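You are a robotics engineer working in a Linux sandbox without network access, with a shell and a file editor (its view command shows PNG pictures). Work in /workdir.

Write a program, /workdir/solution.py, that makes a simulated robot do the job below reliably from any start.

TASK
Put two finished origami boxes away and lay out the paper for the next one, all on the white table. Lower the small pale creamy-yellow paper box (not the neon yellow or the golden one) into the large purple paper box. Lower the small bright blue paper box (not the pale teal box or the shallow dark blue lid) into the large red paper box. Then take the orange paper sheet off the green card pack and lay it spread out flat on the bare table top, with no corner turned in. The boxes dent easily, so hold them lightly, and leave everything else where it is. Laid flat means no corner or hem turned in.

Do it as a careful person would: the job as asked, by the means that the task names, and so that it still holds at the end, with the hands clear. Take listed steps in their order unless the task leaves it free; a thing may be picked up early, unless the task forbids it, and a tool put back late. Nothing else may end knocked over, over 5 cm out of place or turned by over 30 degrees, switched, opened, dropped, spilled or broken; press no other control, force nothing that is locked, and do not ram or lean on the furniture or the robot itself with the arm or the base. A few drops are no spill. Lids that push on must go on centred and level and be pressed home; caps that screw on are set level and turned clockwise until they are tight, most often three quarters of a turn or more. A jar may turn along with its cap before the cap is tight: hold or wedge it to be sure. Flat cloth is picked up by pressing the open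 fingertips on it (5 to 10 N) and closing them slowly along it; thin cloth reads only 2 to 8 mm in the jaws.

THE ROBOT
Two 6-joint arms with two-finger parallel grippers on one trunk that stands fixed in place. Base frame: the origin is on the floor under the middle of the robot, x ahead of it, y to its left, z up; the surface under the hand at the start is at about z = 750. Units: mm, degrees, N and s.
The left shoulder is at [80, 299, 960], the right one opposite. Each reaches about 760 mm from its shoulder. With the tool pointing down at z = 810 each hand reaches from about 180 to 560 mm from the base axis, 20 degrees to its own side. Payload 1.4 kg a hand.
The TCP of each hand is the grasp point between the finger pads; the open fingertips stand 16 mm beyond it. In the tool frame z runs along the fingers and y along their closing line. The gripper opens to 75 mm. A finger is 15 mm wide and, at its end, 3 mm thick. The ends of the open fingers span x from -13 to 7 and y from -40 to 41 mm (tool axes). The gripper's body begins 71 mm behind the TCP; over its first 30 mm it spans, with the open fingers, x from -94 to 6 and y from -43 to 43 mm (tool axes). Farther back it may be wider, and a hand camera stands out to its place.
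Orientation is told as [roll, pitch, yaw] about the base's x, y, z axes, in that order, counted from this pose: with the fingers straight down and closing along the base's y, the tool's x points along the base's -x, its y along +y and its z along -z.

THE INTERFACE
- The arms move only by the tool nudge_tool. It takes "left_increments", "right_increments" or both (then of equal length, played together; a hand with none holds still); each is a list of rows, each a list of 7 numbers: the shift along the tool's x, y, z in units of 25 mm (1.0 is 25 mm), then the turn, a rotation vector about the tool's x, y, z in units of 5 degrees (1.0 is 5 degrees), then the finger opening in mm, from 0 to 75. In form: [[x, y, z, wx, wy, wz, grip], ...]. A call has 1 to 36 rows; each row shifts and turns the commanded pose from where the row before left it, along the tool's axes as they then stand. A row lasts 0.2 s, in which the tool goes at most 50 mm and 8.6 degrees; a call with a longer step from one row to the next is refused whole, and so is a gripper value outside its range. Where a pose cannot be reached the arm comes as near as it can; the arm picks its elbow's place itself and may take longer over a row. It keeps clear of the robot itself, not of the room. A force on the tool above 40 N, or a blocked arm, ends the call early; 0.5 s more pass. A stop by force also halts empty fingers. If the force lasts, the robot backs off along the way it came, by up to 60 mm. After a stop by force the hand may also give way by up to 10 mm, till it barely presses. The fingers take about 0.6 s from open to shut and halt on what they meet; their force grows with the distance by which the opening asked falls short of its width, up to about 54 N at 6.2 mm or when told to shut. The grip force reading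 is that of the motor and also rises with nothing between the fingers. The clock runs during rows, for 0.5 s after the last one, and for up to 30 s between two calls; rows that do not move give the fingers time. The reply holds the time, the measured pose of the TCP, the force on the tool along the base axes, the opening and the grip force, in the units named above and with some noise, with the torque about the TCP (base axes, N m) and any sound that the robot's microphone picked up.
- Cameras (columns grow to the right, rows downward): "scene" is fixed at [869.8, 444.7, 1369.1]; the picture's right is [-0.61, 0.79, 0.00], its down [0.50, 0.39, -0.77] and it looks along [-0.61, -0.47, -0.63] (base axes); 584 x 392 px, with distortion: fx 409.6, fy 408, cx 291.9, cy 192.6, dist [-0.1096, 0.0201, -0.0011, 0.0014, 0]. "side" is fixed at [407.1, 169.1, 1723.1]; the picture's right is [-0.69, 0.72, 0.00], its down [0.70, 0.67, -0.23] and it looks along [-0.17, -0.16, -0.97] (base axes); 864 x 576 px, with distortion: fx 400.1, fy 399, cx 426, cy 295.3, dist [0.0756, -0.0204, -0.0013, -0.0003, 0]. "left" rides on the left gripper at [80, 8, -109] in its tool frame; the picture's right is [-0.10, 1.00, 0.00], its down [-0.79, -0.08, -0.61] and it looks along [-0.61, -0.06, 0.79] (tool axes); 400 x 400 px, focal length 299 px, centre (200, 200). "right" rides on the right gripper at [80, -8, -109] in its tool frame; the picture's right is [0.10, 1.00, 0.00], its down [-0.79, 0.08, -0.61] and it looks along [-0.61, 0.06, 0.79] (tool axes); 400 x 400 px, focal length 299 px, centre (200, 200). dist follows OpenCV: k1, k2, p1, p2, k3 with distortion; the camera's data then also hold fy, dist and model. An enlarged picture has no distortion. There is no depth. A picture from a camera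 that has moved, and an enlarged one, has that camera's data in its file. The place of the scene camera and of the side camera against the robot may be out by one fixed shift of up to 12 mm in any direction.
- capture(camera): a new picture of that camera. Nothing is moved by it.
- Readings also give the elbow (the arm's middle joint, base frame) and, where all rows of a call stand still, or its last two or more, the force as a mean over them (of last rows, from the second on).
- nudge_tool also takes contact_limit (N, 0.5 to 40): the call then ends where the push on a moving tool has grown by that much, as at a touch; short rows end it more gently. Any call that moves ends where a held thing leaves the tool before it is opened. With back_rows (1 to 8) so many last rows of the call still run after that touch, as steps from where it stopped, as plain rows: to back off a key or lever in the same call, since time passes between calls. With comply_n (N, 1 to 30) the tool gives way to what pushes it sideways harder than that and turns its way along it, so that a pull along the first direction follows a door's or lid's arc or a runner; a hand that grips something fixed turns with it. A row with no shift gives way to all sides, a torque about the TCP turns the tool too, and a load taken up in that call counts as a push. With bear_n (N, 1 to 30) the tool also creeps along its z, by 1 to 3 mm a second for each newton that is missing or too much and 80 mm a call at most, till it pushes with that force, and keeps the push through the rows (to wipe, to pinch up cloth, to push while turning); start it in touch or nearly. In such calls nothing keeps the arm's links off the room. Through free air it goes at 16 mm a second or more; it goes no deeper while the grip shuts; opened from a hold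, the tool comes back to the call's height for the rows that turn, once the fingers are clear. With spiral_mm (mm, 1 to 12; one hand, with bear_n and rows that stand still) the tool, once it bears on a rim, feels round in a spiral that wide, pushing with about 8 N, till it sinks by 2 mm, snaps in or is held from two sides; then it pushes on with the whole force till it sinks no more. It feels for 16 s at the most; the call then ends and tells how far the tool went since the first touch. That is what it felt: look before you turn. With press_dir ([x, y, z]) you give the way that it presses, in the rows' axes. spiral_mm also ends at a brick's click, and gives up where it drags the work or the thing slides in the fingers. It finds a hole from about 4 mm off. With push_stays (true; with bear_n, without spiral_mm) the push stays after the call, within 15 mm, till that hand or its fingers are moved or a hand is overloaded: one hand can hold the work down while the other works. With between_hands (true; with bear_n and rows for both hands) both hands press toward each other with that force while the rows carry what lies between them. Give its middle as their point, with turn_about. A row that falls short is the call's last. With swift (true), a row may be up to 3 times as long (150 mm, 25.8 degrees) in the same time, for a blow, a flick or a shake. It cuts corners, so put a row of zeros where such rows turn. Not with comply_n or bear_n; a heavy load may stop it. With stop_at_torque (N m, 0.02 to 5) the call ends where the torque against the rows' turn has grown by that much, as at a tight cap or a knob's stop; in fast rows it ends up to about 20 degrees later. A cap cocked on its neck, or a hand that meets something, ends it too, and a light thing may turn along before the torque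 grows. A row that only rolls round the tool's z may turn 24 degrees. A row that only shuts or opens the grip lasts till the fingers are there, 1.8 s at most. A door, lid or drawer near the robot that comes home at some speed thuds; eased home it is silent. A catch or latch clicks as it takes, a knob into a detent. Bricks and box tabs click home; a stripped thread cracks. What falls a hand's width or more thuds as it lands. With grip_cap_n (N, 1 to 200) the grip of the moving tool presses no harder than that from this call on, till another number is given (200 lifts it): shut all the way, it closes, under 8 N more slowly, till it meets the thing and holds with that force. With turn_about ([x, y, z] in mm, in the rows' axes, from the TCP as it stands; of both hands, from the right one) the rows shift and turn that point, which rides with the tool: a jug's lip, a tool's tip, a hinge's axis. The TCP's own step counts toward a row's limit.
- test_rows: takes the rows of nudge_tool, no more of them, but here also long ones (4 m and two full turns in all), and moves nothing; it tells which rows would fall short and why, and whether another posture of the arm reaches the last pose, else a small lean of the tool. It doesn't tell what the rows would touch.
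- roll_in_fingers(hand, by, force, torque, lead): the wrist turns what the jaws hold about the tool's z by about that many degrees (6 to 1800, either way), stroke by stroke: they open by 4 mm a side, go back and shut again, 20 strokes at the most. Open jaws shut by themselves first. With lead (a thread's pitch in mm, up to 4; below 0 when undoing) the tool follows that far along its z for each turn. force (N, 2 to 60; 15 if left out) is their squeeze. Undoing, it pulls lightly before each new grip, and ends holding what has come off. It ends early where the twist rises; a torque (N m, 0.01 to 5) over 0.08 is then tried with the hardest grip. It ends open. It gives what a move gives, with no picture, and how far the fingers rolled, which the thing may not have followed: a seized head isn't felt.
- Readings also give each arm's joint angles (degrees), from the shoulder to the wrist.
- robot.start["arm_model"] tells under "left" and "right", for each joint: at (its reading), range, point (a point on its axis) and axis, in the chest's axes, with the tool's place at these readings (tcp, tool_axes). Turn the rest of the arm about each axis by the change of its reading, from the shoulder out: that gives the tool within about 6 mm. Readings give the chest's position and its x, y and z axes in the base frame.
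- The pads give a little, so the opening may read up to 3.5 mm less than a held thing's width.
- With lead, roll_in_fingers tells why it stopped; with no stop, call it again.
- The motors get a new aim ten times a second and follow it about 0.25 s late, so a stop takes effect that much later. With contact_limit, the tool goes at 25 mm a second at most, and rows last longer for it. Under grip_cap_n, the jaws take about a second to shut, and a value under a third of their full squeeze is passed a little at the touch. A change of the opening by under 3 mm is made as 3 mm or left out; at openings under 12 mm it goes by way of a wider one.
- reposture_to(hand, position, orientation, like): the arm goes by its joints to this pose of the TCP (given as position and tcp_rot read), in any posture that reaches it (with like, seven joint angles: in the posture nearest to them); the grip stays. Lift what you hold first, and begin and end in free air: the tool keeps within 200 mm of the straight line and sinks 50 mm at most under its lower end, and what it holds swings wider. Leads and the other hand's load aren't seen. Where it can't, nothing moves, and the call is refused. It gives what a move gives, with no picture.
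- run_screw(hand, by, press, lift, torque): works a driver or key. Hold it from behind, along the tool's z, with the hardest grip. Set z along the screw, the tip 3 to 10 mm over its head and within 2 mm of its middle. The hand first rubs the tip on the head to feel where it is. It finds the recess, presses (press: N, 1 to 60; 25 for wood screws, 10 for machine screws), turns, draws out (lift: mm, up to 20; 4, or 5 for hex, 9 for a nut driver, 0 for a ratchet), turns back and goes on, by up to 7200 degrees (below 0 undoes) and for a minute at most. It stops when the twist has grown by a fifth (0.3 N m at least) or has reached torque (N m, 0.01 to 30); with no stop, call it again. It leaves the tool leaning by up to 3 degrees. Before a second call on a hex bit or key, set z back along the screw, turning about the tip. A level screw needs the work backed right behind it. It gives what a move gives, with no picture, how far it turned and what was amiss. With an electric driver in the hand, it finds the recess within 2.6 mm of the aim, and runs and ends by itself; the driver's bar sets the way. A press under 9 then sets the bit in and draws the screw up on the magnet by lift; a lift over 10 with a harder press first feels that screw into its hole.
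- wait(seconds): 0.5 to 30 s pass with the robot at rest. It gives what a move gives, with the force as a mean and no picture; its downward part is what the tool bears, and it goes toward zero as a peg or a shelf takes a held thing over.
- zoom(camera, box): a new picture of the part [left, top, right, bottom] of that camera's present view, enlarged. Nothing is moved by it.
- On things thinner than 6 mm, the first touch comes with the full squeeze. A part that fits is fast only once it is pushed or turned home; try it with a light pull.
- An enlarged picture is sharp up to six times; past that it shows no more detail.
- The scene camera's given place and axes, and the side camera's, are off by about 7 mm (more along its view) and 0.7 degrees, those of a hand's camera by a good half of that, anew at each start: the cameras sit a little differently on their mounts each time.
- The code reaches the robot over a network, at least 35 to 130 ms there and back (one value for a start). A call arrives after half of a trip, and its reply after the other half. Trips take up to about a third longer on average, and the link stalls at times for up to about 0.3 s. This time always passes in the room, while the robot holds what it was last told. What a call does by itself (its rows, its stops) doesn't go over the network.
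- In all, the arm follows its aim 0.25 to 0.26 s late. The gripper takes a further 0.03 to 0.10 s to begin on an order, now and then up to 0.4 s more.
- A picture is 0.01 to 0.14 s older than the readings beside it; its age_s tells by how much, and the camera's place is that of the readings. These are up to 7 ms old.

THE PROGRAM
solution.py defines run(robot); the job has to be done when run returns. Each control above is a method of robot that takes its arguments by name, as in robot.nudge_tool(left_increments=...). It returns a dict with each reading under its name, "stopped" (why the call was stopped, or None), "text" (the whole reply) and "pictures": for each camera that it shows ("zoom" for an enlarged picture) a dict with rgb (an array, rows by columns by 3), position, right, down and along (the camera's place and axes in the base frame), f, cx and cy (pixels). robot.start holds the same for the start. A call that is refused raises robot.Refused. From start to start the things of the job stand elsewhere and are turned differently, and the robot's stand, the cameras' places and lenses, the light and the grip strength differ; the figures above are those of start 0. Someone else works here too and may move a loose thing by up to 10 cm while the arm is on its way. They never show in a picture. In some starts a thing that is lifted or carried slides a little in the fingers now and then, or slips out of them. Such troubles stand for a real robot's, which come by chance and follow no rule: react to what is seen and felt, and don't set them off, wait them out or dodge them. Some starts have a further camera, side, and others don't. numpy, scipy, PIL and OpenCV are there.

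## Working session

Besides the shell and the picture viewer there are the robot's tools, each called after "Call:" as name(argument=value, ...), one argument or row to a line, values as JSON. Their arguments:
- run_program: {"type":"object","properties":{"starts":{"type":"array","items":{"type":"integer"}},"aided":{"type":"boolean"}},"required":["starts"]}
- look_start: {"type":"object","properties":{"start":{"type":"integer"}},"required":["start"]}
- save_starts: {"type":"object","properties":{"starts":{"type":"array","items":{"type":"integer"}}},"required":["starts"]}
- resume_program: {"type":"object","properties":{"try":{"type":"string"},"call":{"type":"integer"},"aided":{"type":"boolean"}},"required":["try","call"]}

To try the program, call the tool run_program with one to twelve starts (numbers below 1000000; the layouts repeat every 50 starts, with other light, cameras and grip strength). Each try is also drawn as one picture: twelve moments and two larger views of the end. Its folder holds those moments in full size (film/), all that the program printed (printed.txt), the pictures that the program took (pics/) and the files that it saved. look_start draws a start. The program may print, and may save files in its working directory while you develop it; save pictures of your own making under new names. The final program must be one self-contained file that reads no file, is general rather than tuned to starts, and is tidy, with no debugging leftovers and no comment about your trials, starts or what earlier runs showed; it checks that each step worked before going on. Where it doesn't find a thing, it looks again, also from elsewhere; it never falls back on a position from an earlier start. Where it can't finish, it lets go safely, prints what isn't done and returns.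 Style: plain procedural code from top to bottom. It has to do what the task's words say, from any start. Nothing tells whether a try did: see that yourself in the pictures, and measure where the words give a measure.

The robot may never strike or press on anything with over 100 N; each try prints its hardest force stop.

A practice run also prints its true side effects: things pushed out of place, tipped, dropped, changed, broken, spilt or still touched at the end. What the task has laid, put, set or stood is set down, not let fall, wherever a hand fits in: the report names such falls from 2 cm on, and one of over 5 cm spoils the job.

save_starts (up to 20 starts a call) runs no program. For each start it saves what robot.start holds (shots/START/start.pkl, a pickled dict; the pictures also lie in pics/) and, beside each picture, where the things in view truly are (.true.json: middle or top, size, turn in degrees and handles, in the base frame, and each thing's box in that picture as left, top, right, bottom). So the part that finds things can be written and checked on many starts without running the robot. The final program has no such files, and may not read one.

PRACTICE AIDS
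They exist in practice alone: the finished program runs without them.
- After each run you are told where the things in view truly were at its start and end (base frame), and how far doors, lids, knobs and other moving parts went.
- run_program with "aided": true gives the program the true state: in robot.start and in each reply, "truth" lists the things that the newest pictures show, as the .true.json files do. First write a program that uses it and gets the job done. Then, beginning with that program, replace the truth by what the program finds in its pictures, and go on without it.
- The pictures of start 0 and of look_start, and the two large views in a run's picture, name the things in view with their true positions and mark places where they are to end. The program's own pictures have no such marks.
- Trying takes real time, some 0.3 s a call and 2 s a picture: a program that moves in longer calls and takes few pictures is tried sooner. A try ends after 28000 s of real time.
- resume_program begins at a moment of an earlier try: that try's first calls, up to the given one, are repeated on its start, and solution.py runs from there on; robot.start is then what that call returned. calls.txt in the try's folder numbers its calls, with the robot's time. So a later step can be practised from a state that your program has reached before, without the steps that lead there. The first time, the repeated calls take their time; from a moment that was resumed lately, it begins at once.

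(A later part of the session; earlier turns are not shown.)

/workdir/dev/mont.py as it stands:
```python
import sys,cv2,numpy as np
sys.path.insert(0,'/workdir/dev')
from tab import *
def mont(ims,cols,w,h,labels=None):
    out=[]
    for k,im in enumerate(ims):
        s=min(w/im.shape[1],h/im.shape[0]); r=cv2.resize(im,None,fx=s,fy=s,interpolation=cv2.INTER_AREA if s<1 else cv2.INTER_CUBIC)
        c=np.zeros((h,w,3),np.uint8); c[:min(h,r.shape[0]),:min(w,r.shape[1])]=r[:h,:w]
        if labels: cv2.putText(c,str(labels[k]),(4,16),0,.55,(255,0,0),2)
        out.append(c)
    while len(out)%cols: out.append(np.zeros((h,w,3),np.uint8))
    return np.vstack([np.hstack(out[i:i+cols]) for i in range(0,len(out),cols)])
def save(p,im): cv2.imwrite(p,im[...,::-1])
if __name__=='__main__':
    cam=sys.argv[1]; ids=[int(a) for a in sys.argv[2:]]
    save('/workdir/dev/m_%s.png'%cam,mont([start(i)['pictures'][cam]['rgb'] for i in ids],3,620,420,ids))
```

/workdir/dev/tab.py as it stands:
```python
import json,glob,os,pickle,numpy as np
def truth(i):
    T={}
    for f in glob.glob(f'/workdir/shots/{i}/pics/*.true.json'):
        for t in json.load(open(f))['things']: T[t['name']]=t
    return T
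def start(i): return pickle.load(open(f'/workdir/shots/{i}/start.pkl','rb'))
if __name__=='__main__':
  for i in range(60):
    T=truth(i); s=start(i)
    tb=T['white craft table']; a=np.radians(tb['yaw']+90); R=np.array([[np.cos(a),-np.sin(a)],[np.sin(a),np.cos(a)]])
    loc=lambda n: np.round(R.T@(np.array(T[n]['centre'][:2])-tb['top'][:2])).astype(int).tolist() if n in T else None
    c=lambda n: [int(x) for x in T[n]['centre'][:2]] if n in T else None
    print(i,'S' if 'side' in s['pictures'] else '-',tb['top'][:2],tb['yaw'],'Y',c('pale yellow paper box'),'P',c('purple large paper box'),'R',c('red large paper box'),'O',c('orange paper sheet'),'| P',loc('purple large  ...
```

View /workdir/dev/c.png

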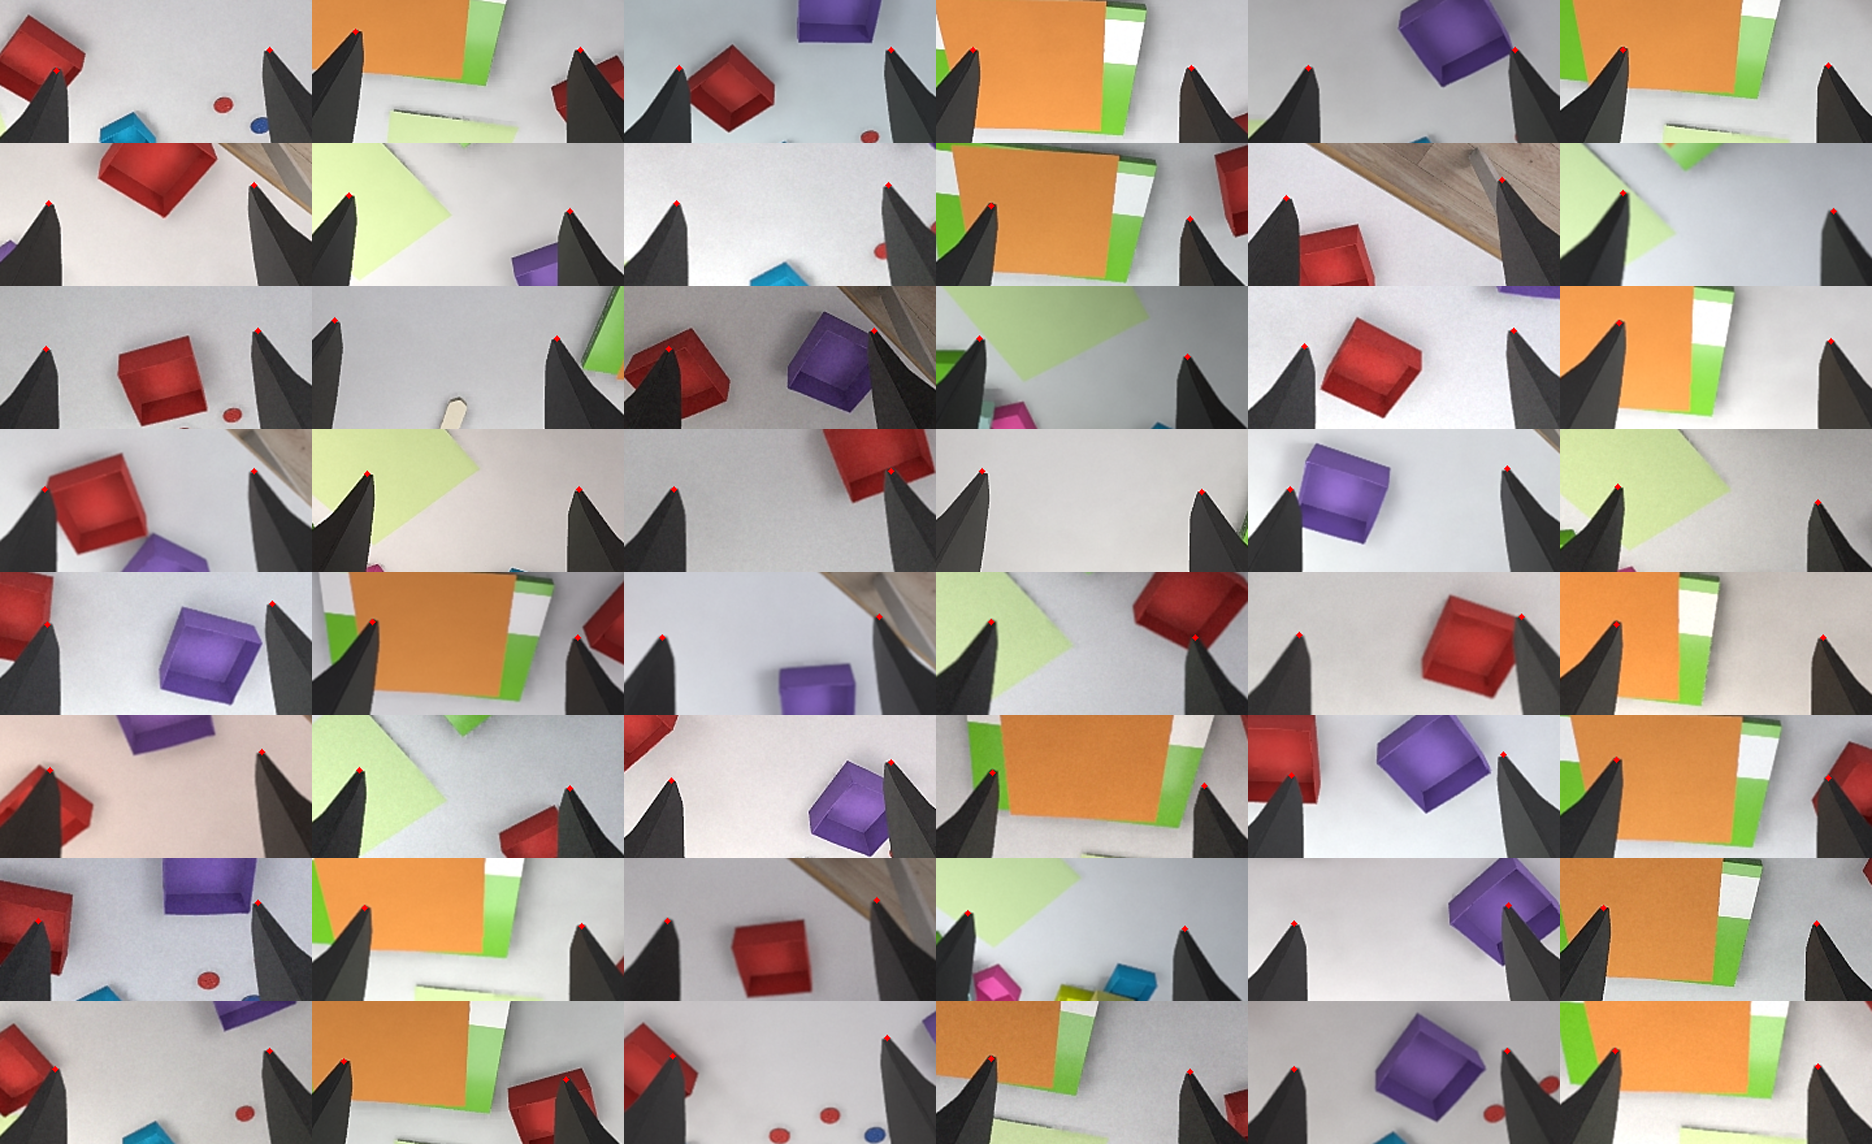

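```bash
cd /workdir; cat > src/a_head.py <<'E'
"""Put two origami boxes into larger ones and lay a paper sheet on the bare table.

A small box is carried by a light pinch on one wall, since a grip across it would
dent it. The sheet is slid off its pack under the fingertips, since a pinch would
crease it. Things are found by colour and placed by fitting their outlines.

Lengths are in mm and angles in degrees, in the base frame. The pose of a thing is
"at" (the middle of its underside) and "axes"; that of a hand is the point between
its fingertips and the tool's axes. A heading is a turn about the vertical, and a
lean swings the fingers forward about their closing line.
"""
import itertools

import cv2
import numpy as np
from scipy import ndimage
from scipy.spatial.transform import Rotation

HANDS = ("left", "right")
UP = np.array([0.0, 0.0, 1.0])
TABLE = 750.0

# The things: length, width, height; hue, its tolerance, least and most saturation.
SIZE = {"pale yellow": (53.5, 53.5, 26), "blue": (54.2, 54.2, 26),
        "purple": (74, 74, 36), "red": (74, 74, 36),
        "sheet": (150, 150, 0), "pack": (212, 150, 13)}
COLOUR = {"pale yellow": (56, 11, 0.30, 0.86), "blue": (197, 13, 0.45, 1.0),
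          "purple": (264, 18, 0.25, 0.85), "red": (1, 12, 0.40, 1.0),
          "sheet": (27, 9, 0.45, 0.92), "pack": (97, 14, 0.20, 1.0)}
BOXES = ("pale yellow", "blue", "purple", "red")
CORNERS = np.array(list(itertools.product((-0.5, 0.5), (-0.5, 0.5), (0, 1))))

# The robot: its hand in tool axes from the fingertips, and the beam under its arms.
DOWN = np.diag([-1.0, 1.0, -1.0])
TIP = np.array([-3.0, 0.0, 16.0])
CAMERA = np.array([83.0, 0.0, -125.0])
CAMERA_RADIUS = 18
HULL = np.array([*itertools.product((-91, -40, 13), (-49, 0, 49), (-75, -115)),
                 *itertools.product((-10, 10), (-22, 22), (0, -40))], float)
BEAM = np.array([[-80.0, -430.0, 800.0], [160.0, 430.0, 860.0]])
ARM_FOOT_RADIUS = 42

# Finger openings, and how the boxes are handled.
OPEN, STRADDLE, PINCH, LET_GO = 75, 26, 1.5, 6.5
PINCH_DEPTH = 15
CARRY_HEIGHT = TABLE + 66
TRAVEL_HEIGHT = TABLE + 110
LEANS = (0, 6, 12, 18, 24, 28, 32, 36, 40, 44)


# ---------------------------------------------------------------- geometry

def turn(axis, angle):
    return Rotation.from_euler(axis, angle, degrees=True).as_matrix()


def spin(vector):
    return Rotation.from_rotvec(vector, degrees=True).as_matrix()


def spin_between(first, second):
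    """The rotation vector, in the first axes, that turns them into the second."""
    return Rotation.from_matrix(first.T @ second).as_rotvec(degrees=True)


def wrap(angle):
    return (angle + 180) % 360 - 180


def bearing(vector):
    return np.degrees(np.arctan2(vector[1], vector[0]))


def heading_of(axes):
    return bearing(axes[:, 1]) - 90


def apart(first, second):
    """The level distance between two points."""
    return np.hypot(first[0] - second[0], first[1] - second[1])


def pointing(heading, lean=0):
    return turn("z", heading) @ turn("y", -lean) @ DOWN


def facing(axes, heading):
    """The axes of a square thing, relabelled by quarter turns to face the heading."""
    return axes @ turn("z", 90 * round(wrap(heading - heading_of(axes)) / 90))


def tilt_of(axes):
    return np.degrees(np.arccos(np.clip(axes[2, 2], -1, 1)))


def corners(name, at, axes):
    return at + (CORNERS * SIZE[name]) @ axes.T


def gap_to(thing, points):
    """The level distance of points from the outline of a thing; below 0 inside it."""
    local = (points - thing["at"])[..., :2] @ turn("z", heading_of(thing["axes"]))[:2, :2]
    excess = np.abs(local) - np.array(SIZE[thing["name"]][:2]) / 2
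    return np.linalg.norm(np.maximum(excess, 0), axis=-1) + np.minimum(excess.max(-1), 0)


def ramp(value, soft, hard):
    """A cost that is 0 up to the soft limit, 1 at the hard one and infinite past it."""
    share = np.maximum((value - soft) / (hard - soft), 0)
    return np.where(share > 1, np.inf, share ** 2)


E
cat > src/b_arm.py <<'E'
# ---------------------------------------------------------------- arms

def read_arm(start, hand):
    """The link lengths and offsets of an arm, from the robot's own model of it."""
    model = start["arm_model"][hand]
    point = np.array(model["point"]) + start["chest position"]
    axis, angle = np.array(model["axis"]), model["at"]
    tool_axes = np.array(model["tool_axes"]).T
    tip = np.array(model["tcp"]) + start["chest position"] + tool_axes @ TIP
    wrist = point[5] + axis[5] * ((point[6] - point[5]) @ axis[5])
    forearm = point[4] - point[3]
    slope = np.degrees(np.arctan2(forearm @ np.cross(axis[1], UP), forearm[2]))
    return {"foot": np.array([*point[0][:2], point[1][2]]),
            "shoulder": apart(point[0], point[1]),
            "upper": np.linalg.norm(point[3] - point[1]),
            "fore": np.linalg.norm(forearm),
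            "last": np.linalg.norm(wrist - point[4]),
            "kink": slope - angle[1] - angle[3],
            "wrist": tool_axes.T @ (wrist - tip)}


def room_to_body(arm, tips, axes):
    """The least gap between the hand and the robot's beam or the arm's own foot."""
    points = tips[:, None] + np.vstack([HULL, CAMERA]) @ axes.T
    to_beam = np.linalg.norm(points - np.clip(points, *BEAM), axis=2)
    to_foot = np.linalg.norm((points - arm["foot"])[..., :2], axis=2) - ARM_FOOT_RADIUS
    gaps = np.minimum(to_beam, to_foot)
    gaps[:, -1] -= CAMERA_RADIUS
    return gaps.min(1)


def strain(arm, tips, axes, reserve=6):
    """How near the fingertip poses come to the arm's limits; infinite beyond them."""
    tips = np.atleast_2d(tips)
    wrist = tips + axes @ arm["wrist"] - arm["foot"]
    radius = np.hypot(wrist[:, 0], wrist[:, 1])
    outward = wrist * [1, 1, 0] / radius[:, None]
    across = np.cross(UP, outward)
    pitch = np.arctan2(outward @ axes[:, 2], axes[2, 2]) % (2 * np.pi)
    ahead = radius - arm["shoulder"] - arm["last"] * np.sin(pitch)
    above = wrist[:, 2] - arm["last"] * np.cos(pitch)
    span, upper, fore = np.hypot(ahead, above), arm["upper"], arm["fore"]
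    bend = np.arccos(np.clip((fore ** 2 + span ** 2 - upper ** 2) / (2 * fore * span), -1, 1))
    nod = np.degrees(pitch - np.arctan2(ahead, above) - bend) + arm["kink"]
    hinge = np.outer(np.sin(pitch), UP) - np.cos(pitch)[:, None] * outward
    roll = np.degrees(np.arctan2(np.cross(hinge, axes[:, 2]) @ axes[:, 0], -hinge @ axes[:, 0]))
    return (ramp(span, upper + fore - 45, upper + fore - 3 - reserve)
            + ramp(span, 190, 140)
            + ramp(np.abs(nod), 70, 87 - reserve / 2)
            + ramp(np.abs(roll), 85, 116 - reserve)
            + ramp(outward[:, 0], -0.3, -0.7)
            + 2 * ramp(room_to_body(arm, tips, axes), 35, 6 + reserve))


def tool(bot, hand):
    """The fingertip point and the tool's axes as they are read."""
    reading = bot["reading"]
    axes = turn("xyz", reading[hand + "_tcp_rot"]) @ DOWN
    return np.array(reading[hand + "_position"]) + axes @ TIP, axes


def way(arm, start, goal, step):
    """Poses along a straight line, turning the way round that the wrist can follow."""
    headings, rests = [], []
    for tip, axes in (start, goal):
        outward = bearing(tip + axes @ arm["wrist"] - arm["foot"])
        headings.append(outward + wrap(heading_of(axes) - outward))
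        rests.append(turn("z", -headings[-1]) @ axes)
    swing, rest = headings[1] - headings[0], spin_between(*rests)
    count = max(np.linalg.norm(goal[0] - start[0]) / step,
                (abs(swing) + np.linalg.norm(rest)) / 6)
    return [(start[0] + share * (goal[0] - start[0]),
             turn("z", headings[0] + share * swing) @ rests[0] @ spin(share * rest))
            for share in np.linspace(0, 1, int(count) + 2)]


def play(bot, hand, rows, **options):
    """Run rows on one hand; False if the robot cut them short."""
    for first in range(0, len(rows), 36):
        increments = {hand + "_increments": rows[first:first + 36]}
        bot["reading"] = bot["robot"].nudge_tool(**increments, **options)
        if bot["reading"]["stopped"]:
            print(f"The {hand} hand stopped: {bot['reading']['stopped']}")
            return False
    return True


def glide(bot, hand, tip, axes, step=25, **options):
    """Command the difference between the pose that is read and the one wanted."""
    poses = way(bot["arm"][hand], tool(bot, hand), (tip, axes), step)
    rows = []
    for (tip0, axes0), (tip1, axes1) in zip(poses, poses[1:]):
        shift = axes0.T @ (tip1 - axes1 @ TIP - tip0 + axes0 @ TIP)
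        rows.append([*(shift / 25).tolist(), *(spin_between(axes0, axes1) / 5).tolist(),
                     bot["grip"][hand]])
    return play(bot, hand, rows, **options)


def move(bot, hand, tip, axes, within=6.0, step=25):
    """Glide to a pose, and again while joint friction leaves the hand short of it."""
    for _ in range(4):
        if not glide(bot, hand, tip, axes, step):
            return False
        if np.linalg.norm(tool(bot, hand)[0] - tip) < within:
            break
    return True


def rise(bot, hand, height, step=25):
    tip, axes = tool(bot, hand)
    if tip[2] > height - 6:
        return True
    return move(bot, hand, np.array([tip[0], tip[1], height]), axes, step=step)


def travel(bot, hand, tip, axes, height=TRAVEL_HEIGHT):
    """Go up to a safe height, across, and down to the pose."""
    arm, (here, turned) = bot["arm"][hand], tool(bot, hand)
    for level in (height, height + 40, height + 80):
        first, last = (np.array([p[0], p[1], max(p[2], level)]) for p in (here, tip))
        poses = way(arm, (first, turned), (last, axes), 25)
        if min(room_to_body(arm, p[None], a)[0] for p, a in poses) > 8:
            break
    return (rise(bot, hand, level)
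            and (last[2] == tip[2] or glide(bot, hand, last, axes))
            and move(bot, hand, tip, axes))


def set_fingers(bot, hand, opening, **options):
    bot["grip"][hand] = float(opening)
    play(bot, hand, [[0.0] * 6 + [float(opening)]], **options)


def park(bot, hand):
    """Bring the hand high up in front of its shoulder, out of the cameras' way."""
    side = 1 if hand == "left" else -1
    tip = np.array([290.0, side * 360.0, TABLE + 290])
    if np.linalg.norm(tool(bot, hand)[0] - tip) > 20:
        travel(bot, hand, tip, pointing(0, 12))


E
cat > src/c_vis.py <<'E'
# ---------------------------------------------------------------- pictures

def develop(picture):
    """Add colours measured against the white of the table to a picture."""
    rgb = cv2.GaussianBlur(picture["rgb"].astype(np.float32), (0, 0), 0.7)
    top = rgb.max(2)
    grey = (top - rgb.min(2) < 0.22 * top) & (top < 250)
    white = np.full(3, 200, np.float32)
    if grey.any():
        white = np.median(rgb[grey & (top >= np.percentile(top[grey], 70))], 0)
    even = rgb / white * (white.mean() / max(white.mean(), 110))
    hue, saturation, value = cv2.split(cv2.cvtColor(even, cv2.COLOR_RGB2HSV))
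    saturation[rgb.min(2) > 248] = 0
    return dict(picture, even=even, hue=hue, saturation=saturation, value=value,
                axes=np.array([picture["right"], picture["down"], picture["along"]]).T,
                focus=np.array([picture["f"], picture.get("fy", picture["f"])]),
                centre=np.array([picture["cx"], picture["cy"]]) - 0.5)


def look(bot, camera):
    picture = develop(bot["robot"].capture(camera=camera)["pictures"][camera])
    if camera in HANDS:
        picture["position"] = picture["position"] - tool(bot, camera)[1] @ bot["mount"][camera]
    return picture


def project(picture, points):
    """The pixels at which points in the base frame appear."""
    local = (points - picture["position"]) @ picture["axes"]
    x, y = (local[..., k] / np.maximum(local[..., 2], 1) for k in (0, 1))
    if "dist" in picture:
        k1, k2, p1, p2 = picture["dist"][:4]
        r2 = np.minimum(x * x + y * y, 2.5)
        radial = 1 + k1 * r2 + k2 * r2 * r2
        x, y = (x * radial + 2 * p1 * x * y + p2 * (r2 + 2 * x * x),
                y * radial + 2 * p2 * x * y + p1 * (r2 + 2 * y * y))
    return np.stack([x, y], -1) * picture["focus"] + picture["centre"]


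def ground(picture, pixel, height):
    """The point at a given height that a pixel shows."""
    flat = (pixel - picture["centre"]) / picture["focus"]
    if "dist" in picture:
        flat = cv2.undistortPoints(flat.reshape(1, 1, 2), np.eye(3), np.array(picture["dist"]))
    ray = picture["axes"] @ [*flat.ravel(), 1]
    return picture["position"] + ray * (height - picture["position"][2]) / min(ray[2], -0.01)


def sample(image, pixels):
    return cv2.remap(image, np.clip(pixels, -9, 9999).astype(np.float32), None, cv2.INTER_LINEAR)


def polygon(shape, pixels):
    """A mask of the convex hull of some pixels."""
    mask = np.zeros(shape, np.uint8)
    hull = cv2.convexHull(np.round(np.clip(pixels, -9999, 9999) * 4).astype(np.int32))
    return cv2.fillConvexPoly(mask, hull, 1, shift=2) > 0


def area(pixels):
    return max(cv2.contourArea(cv2.convexHull(pixels.astype(np.float32))), 1)


def despeckle(mask):
    return cv2.morphologyEx(mask.astype(np.uint8), cv2.MORPH_OPEN, np.ones((3, 3))) > 0


def grow(mask, pixels):
    return cv2.dilate(mask.astype(np.uint8), np.ones((2 * pixels + 1,) * 2)) > 0


def coloured(picture, name):
    hue, tolerance, least, most = COLOUR[name]
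    off, saturation = wrap(picture["hue"] - hue), picture["saturation"]
    if name == "pale yellow":
        most = most - 0.03 * np.maximum(off, 0)  # neon yellow is greener and stronger
    return ((np.abs(off) < tolerance) & (saturation > least) & (saturation <= most)
            & (saturation * picture["value"] > 0.07))


def evidence(picture, name, behind=()):
    """Per pixel: 1 for the thing's colour, 0 where it may be hidden, else -1."""
    hidden = (picture["value"] < 0.42) & (picture["saturation"] * picture["value"] < 0.07)
    for other in behind:
        hidden |= coloured(picture, other)
    signs = np.where(coloured(picture, name), 1, -1)
    return np.where(grow(despeckle(hidden), 2), 0, signs).astype(np.float32)


def mount_error(picture, tip, axes):
    """The camera's shift on its mount, by the open fingertips; None if they are unclear."""
    tips = tip + np.array([[10, -39, -2], [10, 39, -2]]) @ axes.T
    dark = despeckle((picture["value"] < 0.55) & (picture["saturation"] * picture["value"] < 0.14))
    parts = ndimage.label(dark)[0]
    fingers = np.isin(parts, parts[-1][dark[-1]])
    seen = []
    for u, v in project(picture, tips).round().astype(int):
        rows, columns = np.nonzero(fingers[v - 35:v + 35, u - 35:u + 35])
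        if len(rows) == 0:
            return None
        seen.append([u - 35 + columns[rows < rows.min() + 4].mean(), v - 35.5 + rows.min()])
    shift = np.zeros(3)
    for _ in range(4):
        misses = [(project(picture, tips + axes @ (shift + nudge)) - seen).ravel()
                  for nudge in np.vstack([np.zeros(3), np.eye(3)])]
        shift -= np.linalg.lstsq((misses[1:] - misses[0]).T, misses[0], rcond=None)[0]
    return shift if np.linalg.norm(misses[0]) < 2.5 and np.abs(shift).max() < 15 else None


# ---------------------------------------------------------------- outlines

def trace(picture, signs, name, at, axes, reach):
    """Points on the model's outline, their normals, and the edge seen near each."""
    body = CORNERS * SIZE[name]
    pixels = project(picture, at + body @ axes.T)
    hull = cv2.convexHull(pixels.astype(np.float32), returnPoints=False).ravel()
    points, normals = [], []
    for a, b in zip(hull, np.roll(hull, -1)):
        run = pixels[b] - pixels[a]
        count = int(min(np.linalg.norm(body[b] - body[a]) / 3, np.linalg.norm(run) / 2))
        for share in np.linspace(0.06, 0.94, count):
            points.append(body[a] + share * (body[b] - body[a]))
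            normals.append(np.array([run[1], -run[0]]) / np.linalg.norm(run))
    if not points:
        return np.zeros((0, 3)), np.zeros((0, 2)), np.zeros((0, 2))
    points, normals = np.array(points), np.array(normals)
    edges = project(picture, at + points @ axes.T)
    offsets = np.arange(-reach - 3, reach + 4)
    profiles = sample(signs, edges[:, None] + offsets[:, None] * normals[:, None])
    drop = ndimage.correlate1d(profiles, [1, 1, 1, 0, -1, -1, -1], axis=1)[:, 3:-3]
    best = np.argmax(drop - 0.3 * np.abs(offsets[3:-3]) / reach, axis=1)
    edges = edges + (best - reach)[:, None] * normals
    # The edge lies where the colour is halfway between the inside and the outside.
    offsets = np.arange(-3, 3.1, 0.5)
    colours = sample(picture["even"], edges[:, None] + offsets[:, None] * normals[:, None])
    colours = colours - colours[:, -2:].mean(1, keepdims=True)
    inside = colours[:, :2].mean(1, keepdims=True)
    shares = np.clip((colours * inside).sum(2) / ((inside ** 2).sum(2) + 1e-6), 0, 1)
    edges = edges + (shares.sum(1) / 2 - 3.25)[:, None] * normals
    clear = drop.max(1) > 4
    return points[clear], normals[clear], edges[clear]


def refine(picture, signs, name, at, axes, spread):
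    """Fit a thing's outline. spread: how far its pose may be off, along and about its axes."""
    scale = picture["f"] / np.linalg.norm(at - picture["position"])
    stiffness = np.diag(1 / np.square(spread, dtype=float))
    change = np.zeros(6)

    def pose(change):
        return at + axes @ change[:3], axes @ spin(change[3:])

    def misses(change):
        place, turned = pose(change)
        pixels = project(picture, place + points @ turned.T)
        return ((pixels - edges) * normals).sum(1) / max(scale, 0.5)

    for reach in (12, 8, 5, 3, 3):
        points, normals, edges = trace(picture, signs, name, *pose(change), int(reach * scale) + 2)
        for _ in range(3):
            miss = misses(change)
            slopes = np.array([misses(change + 0.1 * e) - miss for e in np.eye(6)]) / 0.1
            weighted = slopes * 0.45 / (1 + (4 * miss / reach) ** 2)
            change = change - np.linalg.solve(weighted @ slopes.T + stiffness,
                                              weighted @ miss + stiffness @ change)
    return rate(picture, signs, name, *pose(change))


def rate(picture, signs, name, at, axes):
    """A thing at a pose, with how well its outline matches and how much of it is seen."""
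    pixels = project(picture, corners(name, at, axes))
    inside = polygon(signs.shape, pixels)
    around = grow(inside, max(3, int(0.1 * np.sqrt(area(pixels))))) & ~inside
    found = despeckle(signs > 0)
    hits = (found & inside).sum()
    claims = (inside & (signs != 0)).sum() + 2 * (found & around).sum()
    thing = {"name": name, "at": at, "axes": axes,
             "match": hits / max(claims, 1), "seen": hits / area(pixels)}
    core = found & ~grow(~inside, 1)
    if name in BOXES and core.any():
        # A box shades itself, unlike a flat sheet; the golden box is the stronger yellow.
        dim, bright = np.percentile(picture["value"][core], (10, 90))
        golden = name == "pale yellow" and np.percentile(picture["saturation"][core], 30) > 0.67
        thing["dbg"] = (bright / dim, np.percentile(picture["saturation"][core], 30))
        if golden or bright < 1.0 * dim:
            thing["match"] = 0
    return thing


def align(picture, signs, name, at, choices):
    """Slide a thing's silhouette over the picture for each of some axes; keep the best."""
    pixels = project(picture, corners(name, at, choices[0]))
    middle, zoom = pixels.mean(0), 40 / np.ptp(pixels, axis=0).max()
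    patch = cv2.warpAffine(signs, np.c_[zoom * np.eye(2), 50 - zoom * middle], (101, 101))
    results = []
    for axes in choices:
        shape = polygon((61, 61), (project(picture, corners(name, at, axes)) - middle) * zoom + 30)
        scores = cv2.matchTemplate(patch, shape.astype(np.float32), cv2.TM_CCORR)
        _, score, _, corner = cv2.minMaxLoc(scores)
        results.append((score, axes, (np.array(corner) - 20) / zoom))
    _, axes, shift = max(results, key=lambda result: result[0])
    centre = corners(name, at, axes).mean(0)
    return at + ground(picture, project(picture, centre) + shift, centre[2]) - centre, axes


def merit(thing):
    return thing["match"] * np.sqrt(thing["seen"]) if thing and thing["match"] > 0.72 else 0


def locate(picture, name, height, near=(0, 0), radius=950, behind=(), leeway=8):
    """The best fit of a thing that stands at about a given height, or None."""
    signs = evidence(picture, name, behind)
    _, _, stats, middles = cv2.connectedComponentsWithStats(despeckle(signs > 0).astype(np.uint8))
    half = UP * SIZE[name][2] / 2
    headings = [turn("z", angle) for angle in range(0, 90, 10)]
    fits = [None]
    for size, middle in zip(stats[1:, 4], middles[1:]):
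        at = ground(picture, middle, height + half[2]) - half
        share = size / area(project(picture, corners(name, at, np.eye(3))))
        if apart(at, near) < radius and 0.15 < share < 2.2:
            for _ in range(2):
                at, axes = align(picture, signs, name, at, headings)
            fits.append(refine(picture, signs, name, at, axes, (40, 40, leeway, 3, 3, 30)))
    return max(fits, key=merit)


def follow(picture, thing, behind=()):
    """Find a thing again at or near its last pose, or None."""
    name, signs = thing["name"], evidence(picture, thing["name"], behind)
    fit = refine(picture, signs, name, thing["at"], thing["axes"], (10, 10, 6, 2, 2, 10))
    if fit["match"] < 0.88 or fit["seen"] < 0.5:
        other = locate(picture, name, thing["at"][2], thing["at"], 160, behind, leeway=15)
        if merit(other) > 1.03 * merit(fit):
            fit = other
    return fit if merit(fit) > 0.45 else None


E
cat > dev/load.py <<'E'
import glob,sys,types,json,pickle,numpy as np,cv2
sys.path.insert(0,'/workdir/dev')
from mont import mont,save,truth,start
src=''.join(open(f).read() for f in sorted(glob.glob('/workdir/src/[a-z]_*.py')))
open('/tmp/sol.py','w').write(src)
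exec(compile(src,'/tmp/sol.py','exec'),globals())
NAMES={'pale yellow':'pale yellow paper box','blue':'blue paper box','purple':'purple large paper box','red':'red large paper box','sheet':'orange paper sheet','pack':'sealed card pack'}
np.set_printoptions(precision=2,suppress=True,linewidth=200)
def true_thing(T,n):
    t=T[NAMES[n]]
    if n=='sheet':
        c=np.array(t['own_corners']); return dict(name=n,at=c.mean(0),axes=turn('z',bearing(c[1]-c[0])))
    return dict(name=n,at=np.array([*t['centre'][:2],t['foot_top_z'][0]]),axes=turn('z',t['yaw']))
def draw(pic,ts,k=1):
    im=cv2.resize(pic['rgb'],None,fx=k,fy=k,interpolation=cv2.INTER_CUBIC)
    for t in ts:
        if t is None: continue
        uv=np.clip((project(pic,corners(t['name'],t['at'],t['axes']))+.5)*k-.5,-5000,5000)
        for a in range(8):
            for b in range(a):
                if (CORNERS[a]!=CORNERS[b]).sum()==1: cv2.line(im,*[tuple(np.round(uv[c]*4).astype(int).tolist()) for c in(a,b)],(255,255,255) if t['name'] in BOXES else (0,0,255),1,cv2.LINE_AA,2)
    return im
E
cat > dev/t5.py <<'E'
import sys; sys.path.insert(0,'/workdir/dev')
from load import *
rec=[]; bad=0
for i in range(60):
  s=start(i); TT=truth(i)
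  for cam,p in s['pictures'].items():
    p=develop(p)
    if cam in HANDS:
        m=mount_error(p,*tool({'reading':s},cam))
        if m is None: print('mount fail',i,cam)
    for n in BOXES+('sheet',):
        if NAMES[n] not in TT: continue
        T=true_thing(TT,n)
        t=locate(p,n,763 if n in('pale yellow','sheet') else 750,behind=('pale yellow',) if n=='blue' else ())
        if merit(t)>0: t.update(i=i,cam=cam,d=apart(t['at'],T['at'])); rec.append(t)
for n in BOXES+('sheet',):
    R=[t for t in rec if t['name']==n and t['d']<70]
    print(n,len(R),'merit',np.percentile([merit(t) for t in R],(0,5,25,50)),'match',np.percentile([t['match'] for t in R],(0,5,25,50)),*( ['shade',np.percentile([t['dbg'][0] for t in R],(0,2,10,50)),'sat',np.percentile([t['dbg'][1] for t in R],(0,50,100))] if n!='sheet' else []))
    for t in rec:
        if t['name']==n and t['d']>=70: print('  false',t['i'],t['cam'],t['at'].round(),'%.2f %.2f'%(t['match'],t['seen']),np.array(t.get('dbg',0)),round(t['d']))
    best=[max([merit(t) for t in R if t['i']==i]+[0]) for i in range(60)]; print('  worst best',np.sort(best)[:6])
E
time python3 dev/t5.py
```

```text
mount fail 35 left
mount fail 57 left
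mount fail 59 left
pale yellow 184 merit [0.43 0.79 0.85 0.88] match [0.81 0.84 0.87 0.9 ] shade [1.19 1.27 1.33 1.49] sat [0.5  0.54 0.58]
  worst best [0.84 0.85 0.85 0.86 0.86 0.87]
blue 185 merit [0.37 0.53 0.65 0.74] match [0.78 0.83 0.87 0.89] shade [1.12 1.29 1.34 1.48] sat [0.77 0.82 0.88]
  worst best [0.7  0.72 0.72 0.73 0.74 0.75]
purple 193 merit [0.39 0.57 0.88 0.92] match [0.86 0.9  0.92 0.94] shade [1.2  1.28 1.39 1.53] sat [0.41 0.46 0.5 ]
  false 19 right [557.  32. 739.] 0.91 0.47 [1.41 0.46] 71
  false 33 side [ 502. -604.  751.] 0.76 0.99 [1.03 0.44] 1049
  false 47 right [ 501. -583.  750.] 0.96 0.56 [1.03 0.42] 1082
  worst best [0.9  0.9  0.9  0.91 0.91 0.91]
red 229 merit [0.33 0.62 0.86 0.9 ] match [0.84 0.89 0.92 0.94] shade [1.22 1.32 1.39 1.51] sat [0.66 0.7  0.75]
  worst best [0.88 0.89 0.9  0.9  0.91 0.91]
sheet 173 merit [0.34 0.51 0.82 0.89] match [0.78 0.87 0.92 0.95]
  worst best [0.77 0.78 0.8  0.82 0.83 0.85]
real	0m37.335s
user	0m37.182s
sys	0m0.729s
```

```bash
cd /workdir; python3 - <<'E'
s=open('src/c_vis.py').read()
a=s.index('    thing = {"name": name, "at": at, "axes": axes,\n'); b=s.index('def align(')
s=s[:a]+'''    return {"name": name, "at": at, "axes": axes,
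            "match": hits / max(claims, 1), "seen": hits / area(pixels)}


def look_alike(picture, signs, box):
    """True for a flat sheet of a box's colour, which has no shading, and for the golden box."""
    inside = polygon(signs.shape, project(picture, corners(box["name"], box["at"], box["axes"])))
    core = despeckle(signs > 0) & ~grow(~inside, 1)
    if not core.any():
        return True
    dim, bright = np.percentile(picture["value"][core], (10, 90))
    strong = np.percentile(picture["saturation"][core], 30) > 0.66
    return bright < 1.09 * dim or (box["name"] == "pale yellow" and strong)


'''+s[b:]
s=s.replace('''            fits.append(refine(picture, signs, name, at, axes, (40, 40, leeway, 3, 3, 30)))
''','''            fit = refine(picture, signs, name, at, axes, (40, 40, leeway, 3, 3, 30))
            if name not in BOXES or not look_alike(picture, signs, fit):
                fits.append(fit)
''')
open('src/c_vis.py','w').write(s)
E
cat > src/e_plan.py <<'E'
# ---------------------------------------------------------------- planning for the boxes

def top_of(thing):
    return corners(thing["name"], thing["at"], thing["axes"])[:, 2].max()


def pose_cost(bot, hand, tip, axes, reserve=6):
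    """The arm's strain at a pose, plus the nearness of its camera to what is under it."""
    camera = tip + axes @ CAMERA
    floor = max([TABLE + 13] + [top_of(thing) for thing in bot["things"].values()
                                if gap_to(thing, camera) < CAMERA_RADIUS + 20])
    return float(strain(bot["arm"][hand], tip, axes, reserve)[0]
                 + ramp(camera[2] - CAMERA_RADIUS - floor, 20, 2 + reserve))


def pinch_pose(box, grasp):
    """The pose in which the fingers straddle one wall of a box."""
    frame = facing(box["axes"], grasp["heading"])
    _, width, height = SIZE[box["name"]]
    ahead = PINCH_DEPTH * np.tan(np.radians(grasp["lean"])) / 2
    tip = box["at"] + frame @ [ahead, grasp["side"] * (width / 2 - 0.5), height - PINCH_DEPTH]
    across, along = frame[:, 1], pointing(heading_of(frame), grasp["lean"])[:, 2]
    along = along - across * (across @ along)
    along /= np.linalg.norm(along)
    return tip, np.array([np.cross(across, along), across, along]).T


def hold_of(box, tip, axes):
    """The pose of a box in tool axes, from the fingertips."""
    return {"name": box["name"], "at": axes.T @ (box["at"] - tip),
            "axes": axes.T @ facing(box["axes"], heading_of(axes))}


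def seat_pose(bot, hand, hold, seat, headings, reserve=6):
    """The cheapest pose that stands the held box on a seat: cost, fingertips, axes.

    The box sits a little off centre to leave room for the outer finger, and may be
    pitched by a few degrees where the arm cannot reach otherwise.
    """
    best = (np.inf, None, None)
    for heading, pitch in itertools.product(headings, (0, -4, 4, -8, 8)):
        penalty = (pitch / 4) ** 2
        if penalty < best[0]:
            frame = facing(seat["axes"], heading) @ turn("y", pitch)
            axes = frame @ hold["axes"].T
            raised = 1.5 + 27 * np.sin(np.radians(abs(pitch)))
            at = seat["at"] + frame[:, 1] * 1.5 * np.sign(hold["at"][1]) + UP * raised
            tip = at - axes @ hold["at"]
            cost = penalty + max(pose_cost(bot, hand, tip + UP * lift, axes, reserve)
                                 for lift in (0, 55))
            if cost < best[0]:
                best = (cost, tip, axes)
    return best


def quarters(thing):
    return [heading_of(thing["axes"]) + 90 * k for k in range(4)]


def grasps(bot, box):
    """Every way of pinching the box that an arm can reach, the cheapest first."""
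    found = []
    for hand, heading, side, lean in itertools.product(HANDS, quarters(box), (-1, 1), LEANS):
        grasp = {"hand": hand, "heading": heading, "side": side, "lean": lean}
        tip, axes = pinch_pose(box, grasp)
        outer = tip + side * axes[:, 1] * (STRADDLE / 2 + 3)
        crowded = sum(gap_to(thing, outer) < 10 and top_of(thing) > tip[2] - 4
                      for thing in bot["things"].values() if thing["name"] != box["name"])
        cost = (pose_cost(bot, hand, tip, axes) + 3 * crowded + (lean / 50) ** 2
                + pose_cost(bot, hand, tip + UP * 50, axes) / 2)
        if np.isfinite(cost):
            found.append(dict(grasp, cost=cost, hold=hold_of(box, tip, axes)))
    return sorted(found, key=lambda grasp: grasp["cost"])


def best_grasp(bot, choices, seat):
    """The cheapest of the grasps with which the box can also be seated: cost, grasp."""
    best = (np.inf, None)
    for grasp in choices:
        if grasp["cost"] < best[0]:
            cost = grasp["cost"] + seat_pose(bot, grasp["hand"], grasp["hold"], seat, quarters(seat))[0]
            if cost < best[0]:
                best = (cost, grasp)
    return best


E
cat > dev/t6.py <<'E'
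import sys,time; sys.path.insert(0,'/workdir/dev')
from load import *
for i in range(50):
    s=start(i); TT=truth(i); bot=dict(arm={h:read_arm(s,h) for h in HANDS},things={n:true_thing(TT,n) for n in BOXES})
    out=[]; t0=time.time()
    for a,b in(('pale yellow','purple'),('blue','red')):
        c,g=best_grasp(bot,grasps(bot,bot['things'][a]),bot['things'][b])
        if g:
            c2,tip,ax=seat_pose(bot,g['hand'],g['hold'],bot['things'][b],quarters(bot['things'][b]))
            out.append('%.2f %s h%4d s%2d L%2d -> h%4d c %.2f'%(c,g['hand'][0],wrap(g['heading']),g['side'],g['lean'],wrap(heading_of(ax)),c2))
        else: out.append('NONE'.ljust(36))
        bot['things'].pop(a)
    print(i,' | '.join(out),'%.1fs'%(time.time()-t0))
E
python3 dev/t6.py
```

```text
0 0.24 l h  25 s 1 L24 -> h-103 c 0.00 | 0.06 l h -64 s-1 L12 -> h -47 c 0.00 0.2s
1 0.54 l h  25 s 1 L36 -> h  -7 c 0.00 | 0.29 l h  26 s 1 L24 -> h -56 c 0.00 0.2s
2 0.24 l h  25 s 1 L24 -> h -60 c 0.00 | 0.08 l h  26 s 1 L12 -> h-117 c 0.00 0.2s
3 0.19 r h -20 s-1 L18 -> h -61 c 0.00 | 0.06 r h  71 s 1 L12 -> h  46 c 0.00 0.2s
4 0.54 l h  25 s 1 L36 -> h -55 c 0.00 | 0.29 l h  26 s 1 L24 -> h -62 c 0.00 0.2s
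5 NONE                                 | 0.23 r h -19 s-1 L24 -> h   2 c 0.00 0.3s
6 0.31 l h  25 s 1 L28 -> h -27 c 0.00 | 0.13 l h -64 s-1 L18 -> h -81 c 0.00 0.2s
7 0.19 r h -20 s-1 L18 -> h -28 c 0.00 | 0.06 r h  71 s 1 L12 -> h  26 c 0.00 0.2s
8 0.54 l h  25 s 1 L36 -> h  82 c 0.00 | 0.29 l h  26 s 1 L24 -> h -33 c 0.00 0.2s
9 0.33 r h  70 s 1 L28 -> h  52 c 0.02 | 0.13 r h -19 s-1 L18 -> h  13 c 0.00 0.2s
10 0.54 l h  25 s 1 L36 -> h -24 c 0.00 | 0.33 l h  26 s 1 L24 -> h  18 c 0.04 0.2s
11 0.02 r h  70 s 1 L 6 -> h -26 c 0.00 | 1.44 r h -19 s-1 L 0 -> h  49 c 1.15 0.4s
12 0.54 l h  25 s 1 L36 -> h -25 c 0.00 | 0.29 l h  26 s 1 L24 -> h -21 c 0.00 0.2s
13 0.23 r h -20 s-1 L24 -> h  -1 c 0.00 | 0.06 r h  71 s 1 L12 -> h  67 c 0.00 0.2s
14 0.54 l h  25 s 1 L36 -> h  23 c 0.00 | 0.29 l h  26 s 1 L24 -> h -25 c 0.00 0.2s
15 0.19 r h -20 s-1 L18 -> h  12 c 0.00 | 0.06 r h  71 s 1 L12 -> h  38 c 0.00 0.2s
16 0.23 l h  25 s 1 L24 -> h -34 c 0.00 | 0.06 l h -64 s-1 L12 -> h -57 c 0.00 0.2s
17 0.54 l h  25 s 1 L36 -> h -62 c 0.00 | 0.29 l h  26 s 1 L24 -> h-103 c 0.00 0.2s
18 0.31 l h  25 s 1 L24 -> h  -4 c 0.00 | 0.13 l h -64 s-1 L18 -> h -18 c 0.00 0.2s
19 NONE                                 | 0.03 r h  71 s 1 L 6 -> h  93 c 0.00 0.4s
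20 0.54 l h  25 s 1 L36 -> h -47 c 0.00 | 0.29 l h  26 s 1 L24 -> h -96 c 0.00 0.2s
21 0.24 l h  25 s 1 L24 -> h  17 c 0.00 | 0.06 l h -64 s-1 L12 -> h -62 c 0.00 0.2s
22 0.24 l h  25 s 1 L24 -> h  37 c 0.00 | 0.06 l h -64 s-1 L12 -> h  31 c 0.00 0.2s
23 0.24 l h  25 s 1 L24 -> h  45 c 0.00 | 0.06 l h -64 s-1 L12 -> h -43 c 0.00 0.2s
24 0.54 l h  25 s 1 L36 -> h -93 c 0.00 | 0.29 l h  26 s 1 L24 -> h  38 c 0.00 0.2s
25 0.19 r h -20 s-1 L18 -> h   6 c 0.00 | 0.06 r h  71 s 1 L12 -> h -34 c 0.00 0.2s
26 0.31 l h  25 s 1 L24 -> h  -8 c 0.00 | 0.13 l h -64 s-1 L18 -> h -61 c 0.00 0.2s
27 0.24 l h  25 s 1 L24 -> h -70 c 0.00 | 0.06 l h -64 s-1 L12 -> h -31 c 0.00 0.2s
28 0.52 l h  25 s 1 L36 -> h  16 c 0.00 | 0.25 l h  26 s 1 L24 -> h -49 c 0.00 0.2s
29 0.65 l h  25 s 1 L40 -> h   8 c 0.00 | 0.34 l h  26 s 1 L28 -> h -89 c 0.01 0.2s
30 0.31 l h  25 s 1 L24 -> h  78 c 0.00 | 0.13 l h -64 s-1 L18 -> h -17 c 0.00 0.2s
31 0.06 l h -65 s-1 L12 -> h   5 c 0.00 | 0.00 l h -64 s-1 L 0 -> h -57 c 0.00 0.2s
32 0.23 l h  25 s 1 L24 -> h   7 c 0.00 | 0.06 l h -64 s-1 L12 -> h -97 c 0.00 0.2s
33 0.06 l h -65 s-1 L12 -> h -49 c 0.00 | 0.00 l h -64 s-1 L 0 -> h  21 c 0.00 0.2s
34 0.23 l h  25 s 1 L24 -> h -33 c 0.00 | 0.06 l h -64 s-1 L12 -> h -58 c 0.00 0.2s
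35 0.42 r h -20 s-1 L32 -> h  11 c 0.01 | 0.23 r h -19 s-1 L24 -> h -46 c 0.00 0.2s
36 0.35 r h -20 s-1 L28 -> h -56 c 0.00 | 0.23 r h -19 s-1 L24 -> h  46 c 0.00 0.2s
37 0.31 l h  25 s 1 L28 -> h-102 c 0.00 | 0.13 l h -64 s-1 L18 -> h  47 c 0.00 0.2s
38 0.24 l h  25 s 1 L24 -> h -80 c 0.00 | 0.06 l h -64 s-1 L12 -> h -26 c 0.00 0.2s
39 0.52 l h  25 s 1 L36 -> h  -4 c 0.00 | 0.25 l h  26 s 1 L24 -> h -89 c 0.00 0.2s
40 0.54 l h  25 s 1 L36 -> h -78 c 0.00 | 0.29 l h  26 s 1 L24 -> h -13 c 0.00 0.2s
41 0.54 l h  25 s 1 L36 -> h -69 c 0.00 | 0.29 l h  26 s 1 L24 -> h -13 c 0.00 0.2s
42 NONE                                 | 0.06 r h  71 s 1 L12 -> h  81 c 0.00 0.4s
43 0.24 l h  25 s 1 L24 -> h  -4 c 0.00 | 0.06 l h -64 s-1 L12 -> h  10 c 0.00 0.2s
44 0.24 l h  25 s 1 L24 -> h  63 c 0.00 | 0.06 l h -64 s-1 L12 -> h -26 c 0.00 0.2s
45 0.23 r h -20 s-1 L24 -> h  23 c 0.00 | 0.06 r h  71 s 1 L12 -> h  63 c 0.00 0.2s
46 NONE                                 | 0.00 r h  71 s 1 L 0 -> h  80 c 0.00 0.4s
47 0.24 l h  25 s 1 L24 -> h  34 c 0.00 | 0.06 l h -64 s-1 L12 -> h  -5 c 0.00 0.2s
48 0.23 l h  25 s 1 L24 -> h 103 c 0.00 | 0.06 l h -64 s-1 L12 -> h -83 c 0.00 0.2s
49 0.65 l h  25 s 1 L40 -> h -39 c 0.00 | 0.33 l h  26 s 1 L28 -> h -86 c 0.00 0.2s
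```

```bash
cd /workdir; cat > src/d_find.py <<'E'
# ---------------------------------------------------------------- finding things

def robot_shade(bot, picture):
    """The pixels of a picture that the robot's beam and arms may cover."""
    shape = picture["hue"].shape
    mask = np.zeros(shape, np.uint8)
    beam = np.array(list(itertools.product(*(BEAM + [[-12], [12]]).T)))
    if "dist" in picture or picture["f"] > 320:
        mask[polygon(shape, project(picture, beam))] = 1
    return mask > 0


def bare_pixels(picture):
    """The pixels that show smooth, colourless table."""
    value = np.log(np.maximum(cv2.GaussianBlur(picture["value"], (0, 0), 0.8), 0.05))
    rough = cv2.morphologyEx(value, cv2.MORPH_GRADIENT, np.ones((3, 3)))
    tint = cv2.GaussianBlur(picture["saturation"], (0, 0), 1.0)
    return (tint < 0.085) & (rough < 0.07) & (picture["value"] > 0.35)


E
cat > dev/t7.py <<'E'
import sys,time; sys.path.insert(0,'/workdir/dev')
from load import *
ims=[]
for i in map(int,sys.argv[2:]):
    p=develop(start(i)['pictures'][sys.argv[1]]); b=bare_pixels(p)
    im=p['rgb'].copy(); im[b]=im[b]*.5+[0,60,120]; ims.append(im)
save('dev/c.png',mont(ims,3,660,443,sys.argv[2:]))
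E
python3 dev/t7.py scene 11 3 46 42 5 19 0 1 10 6 47 14
```

```text
(no output)
```

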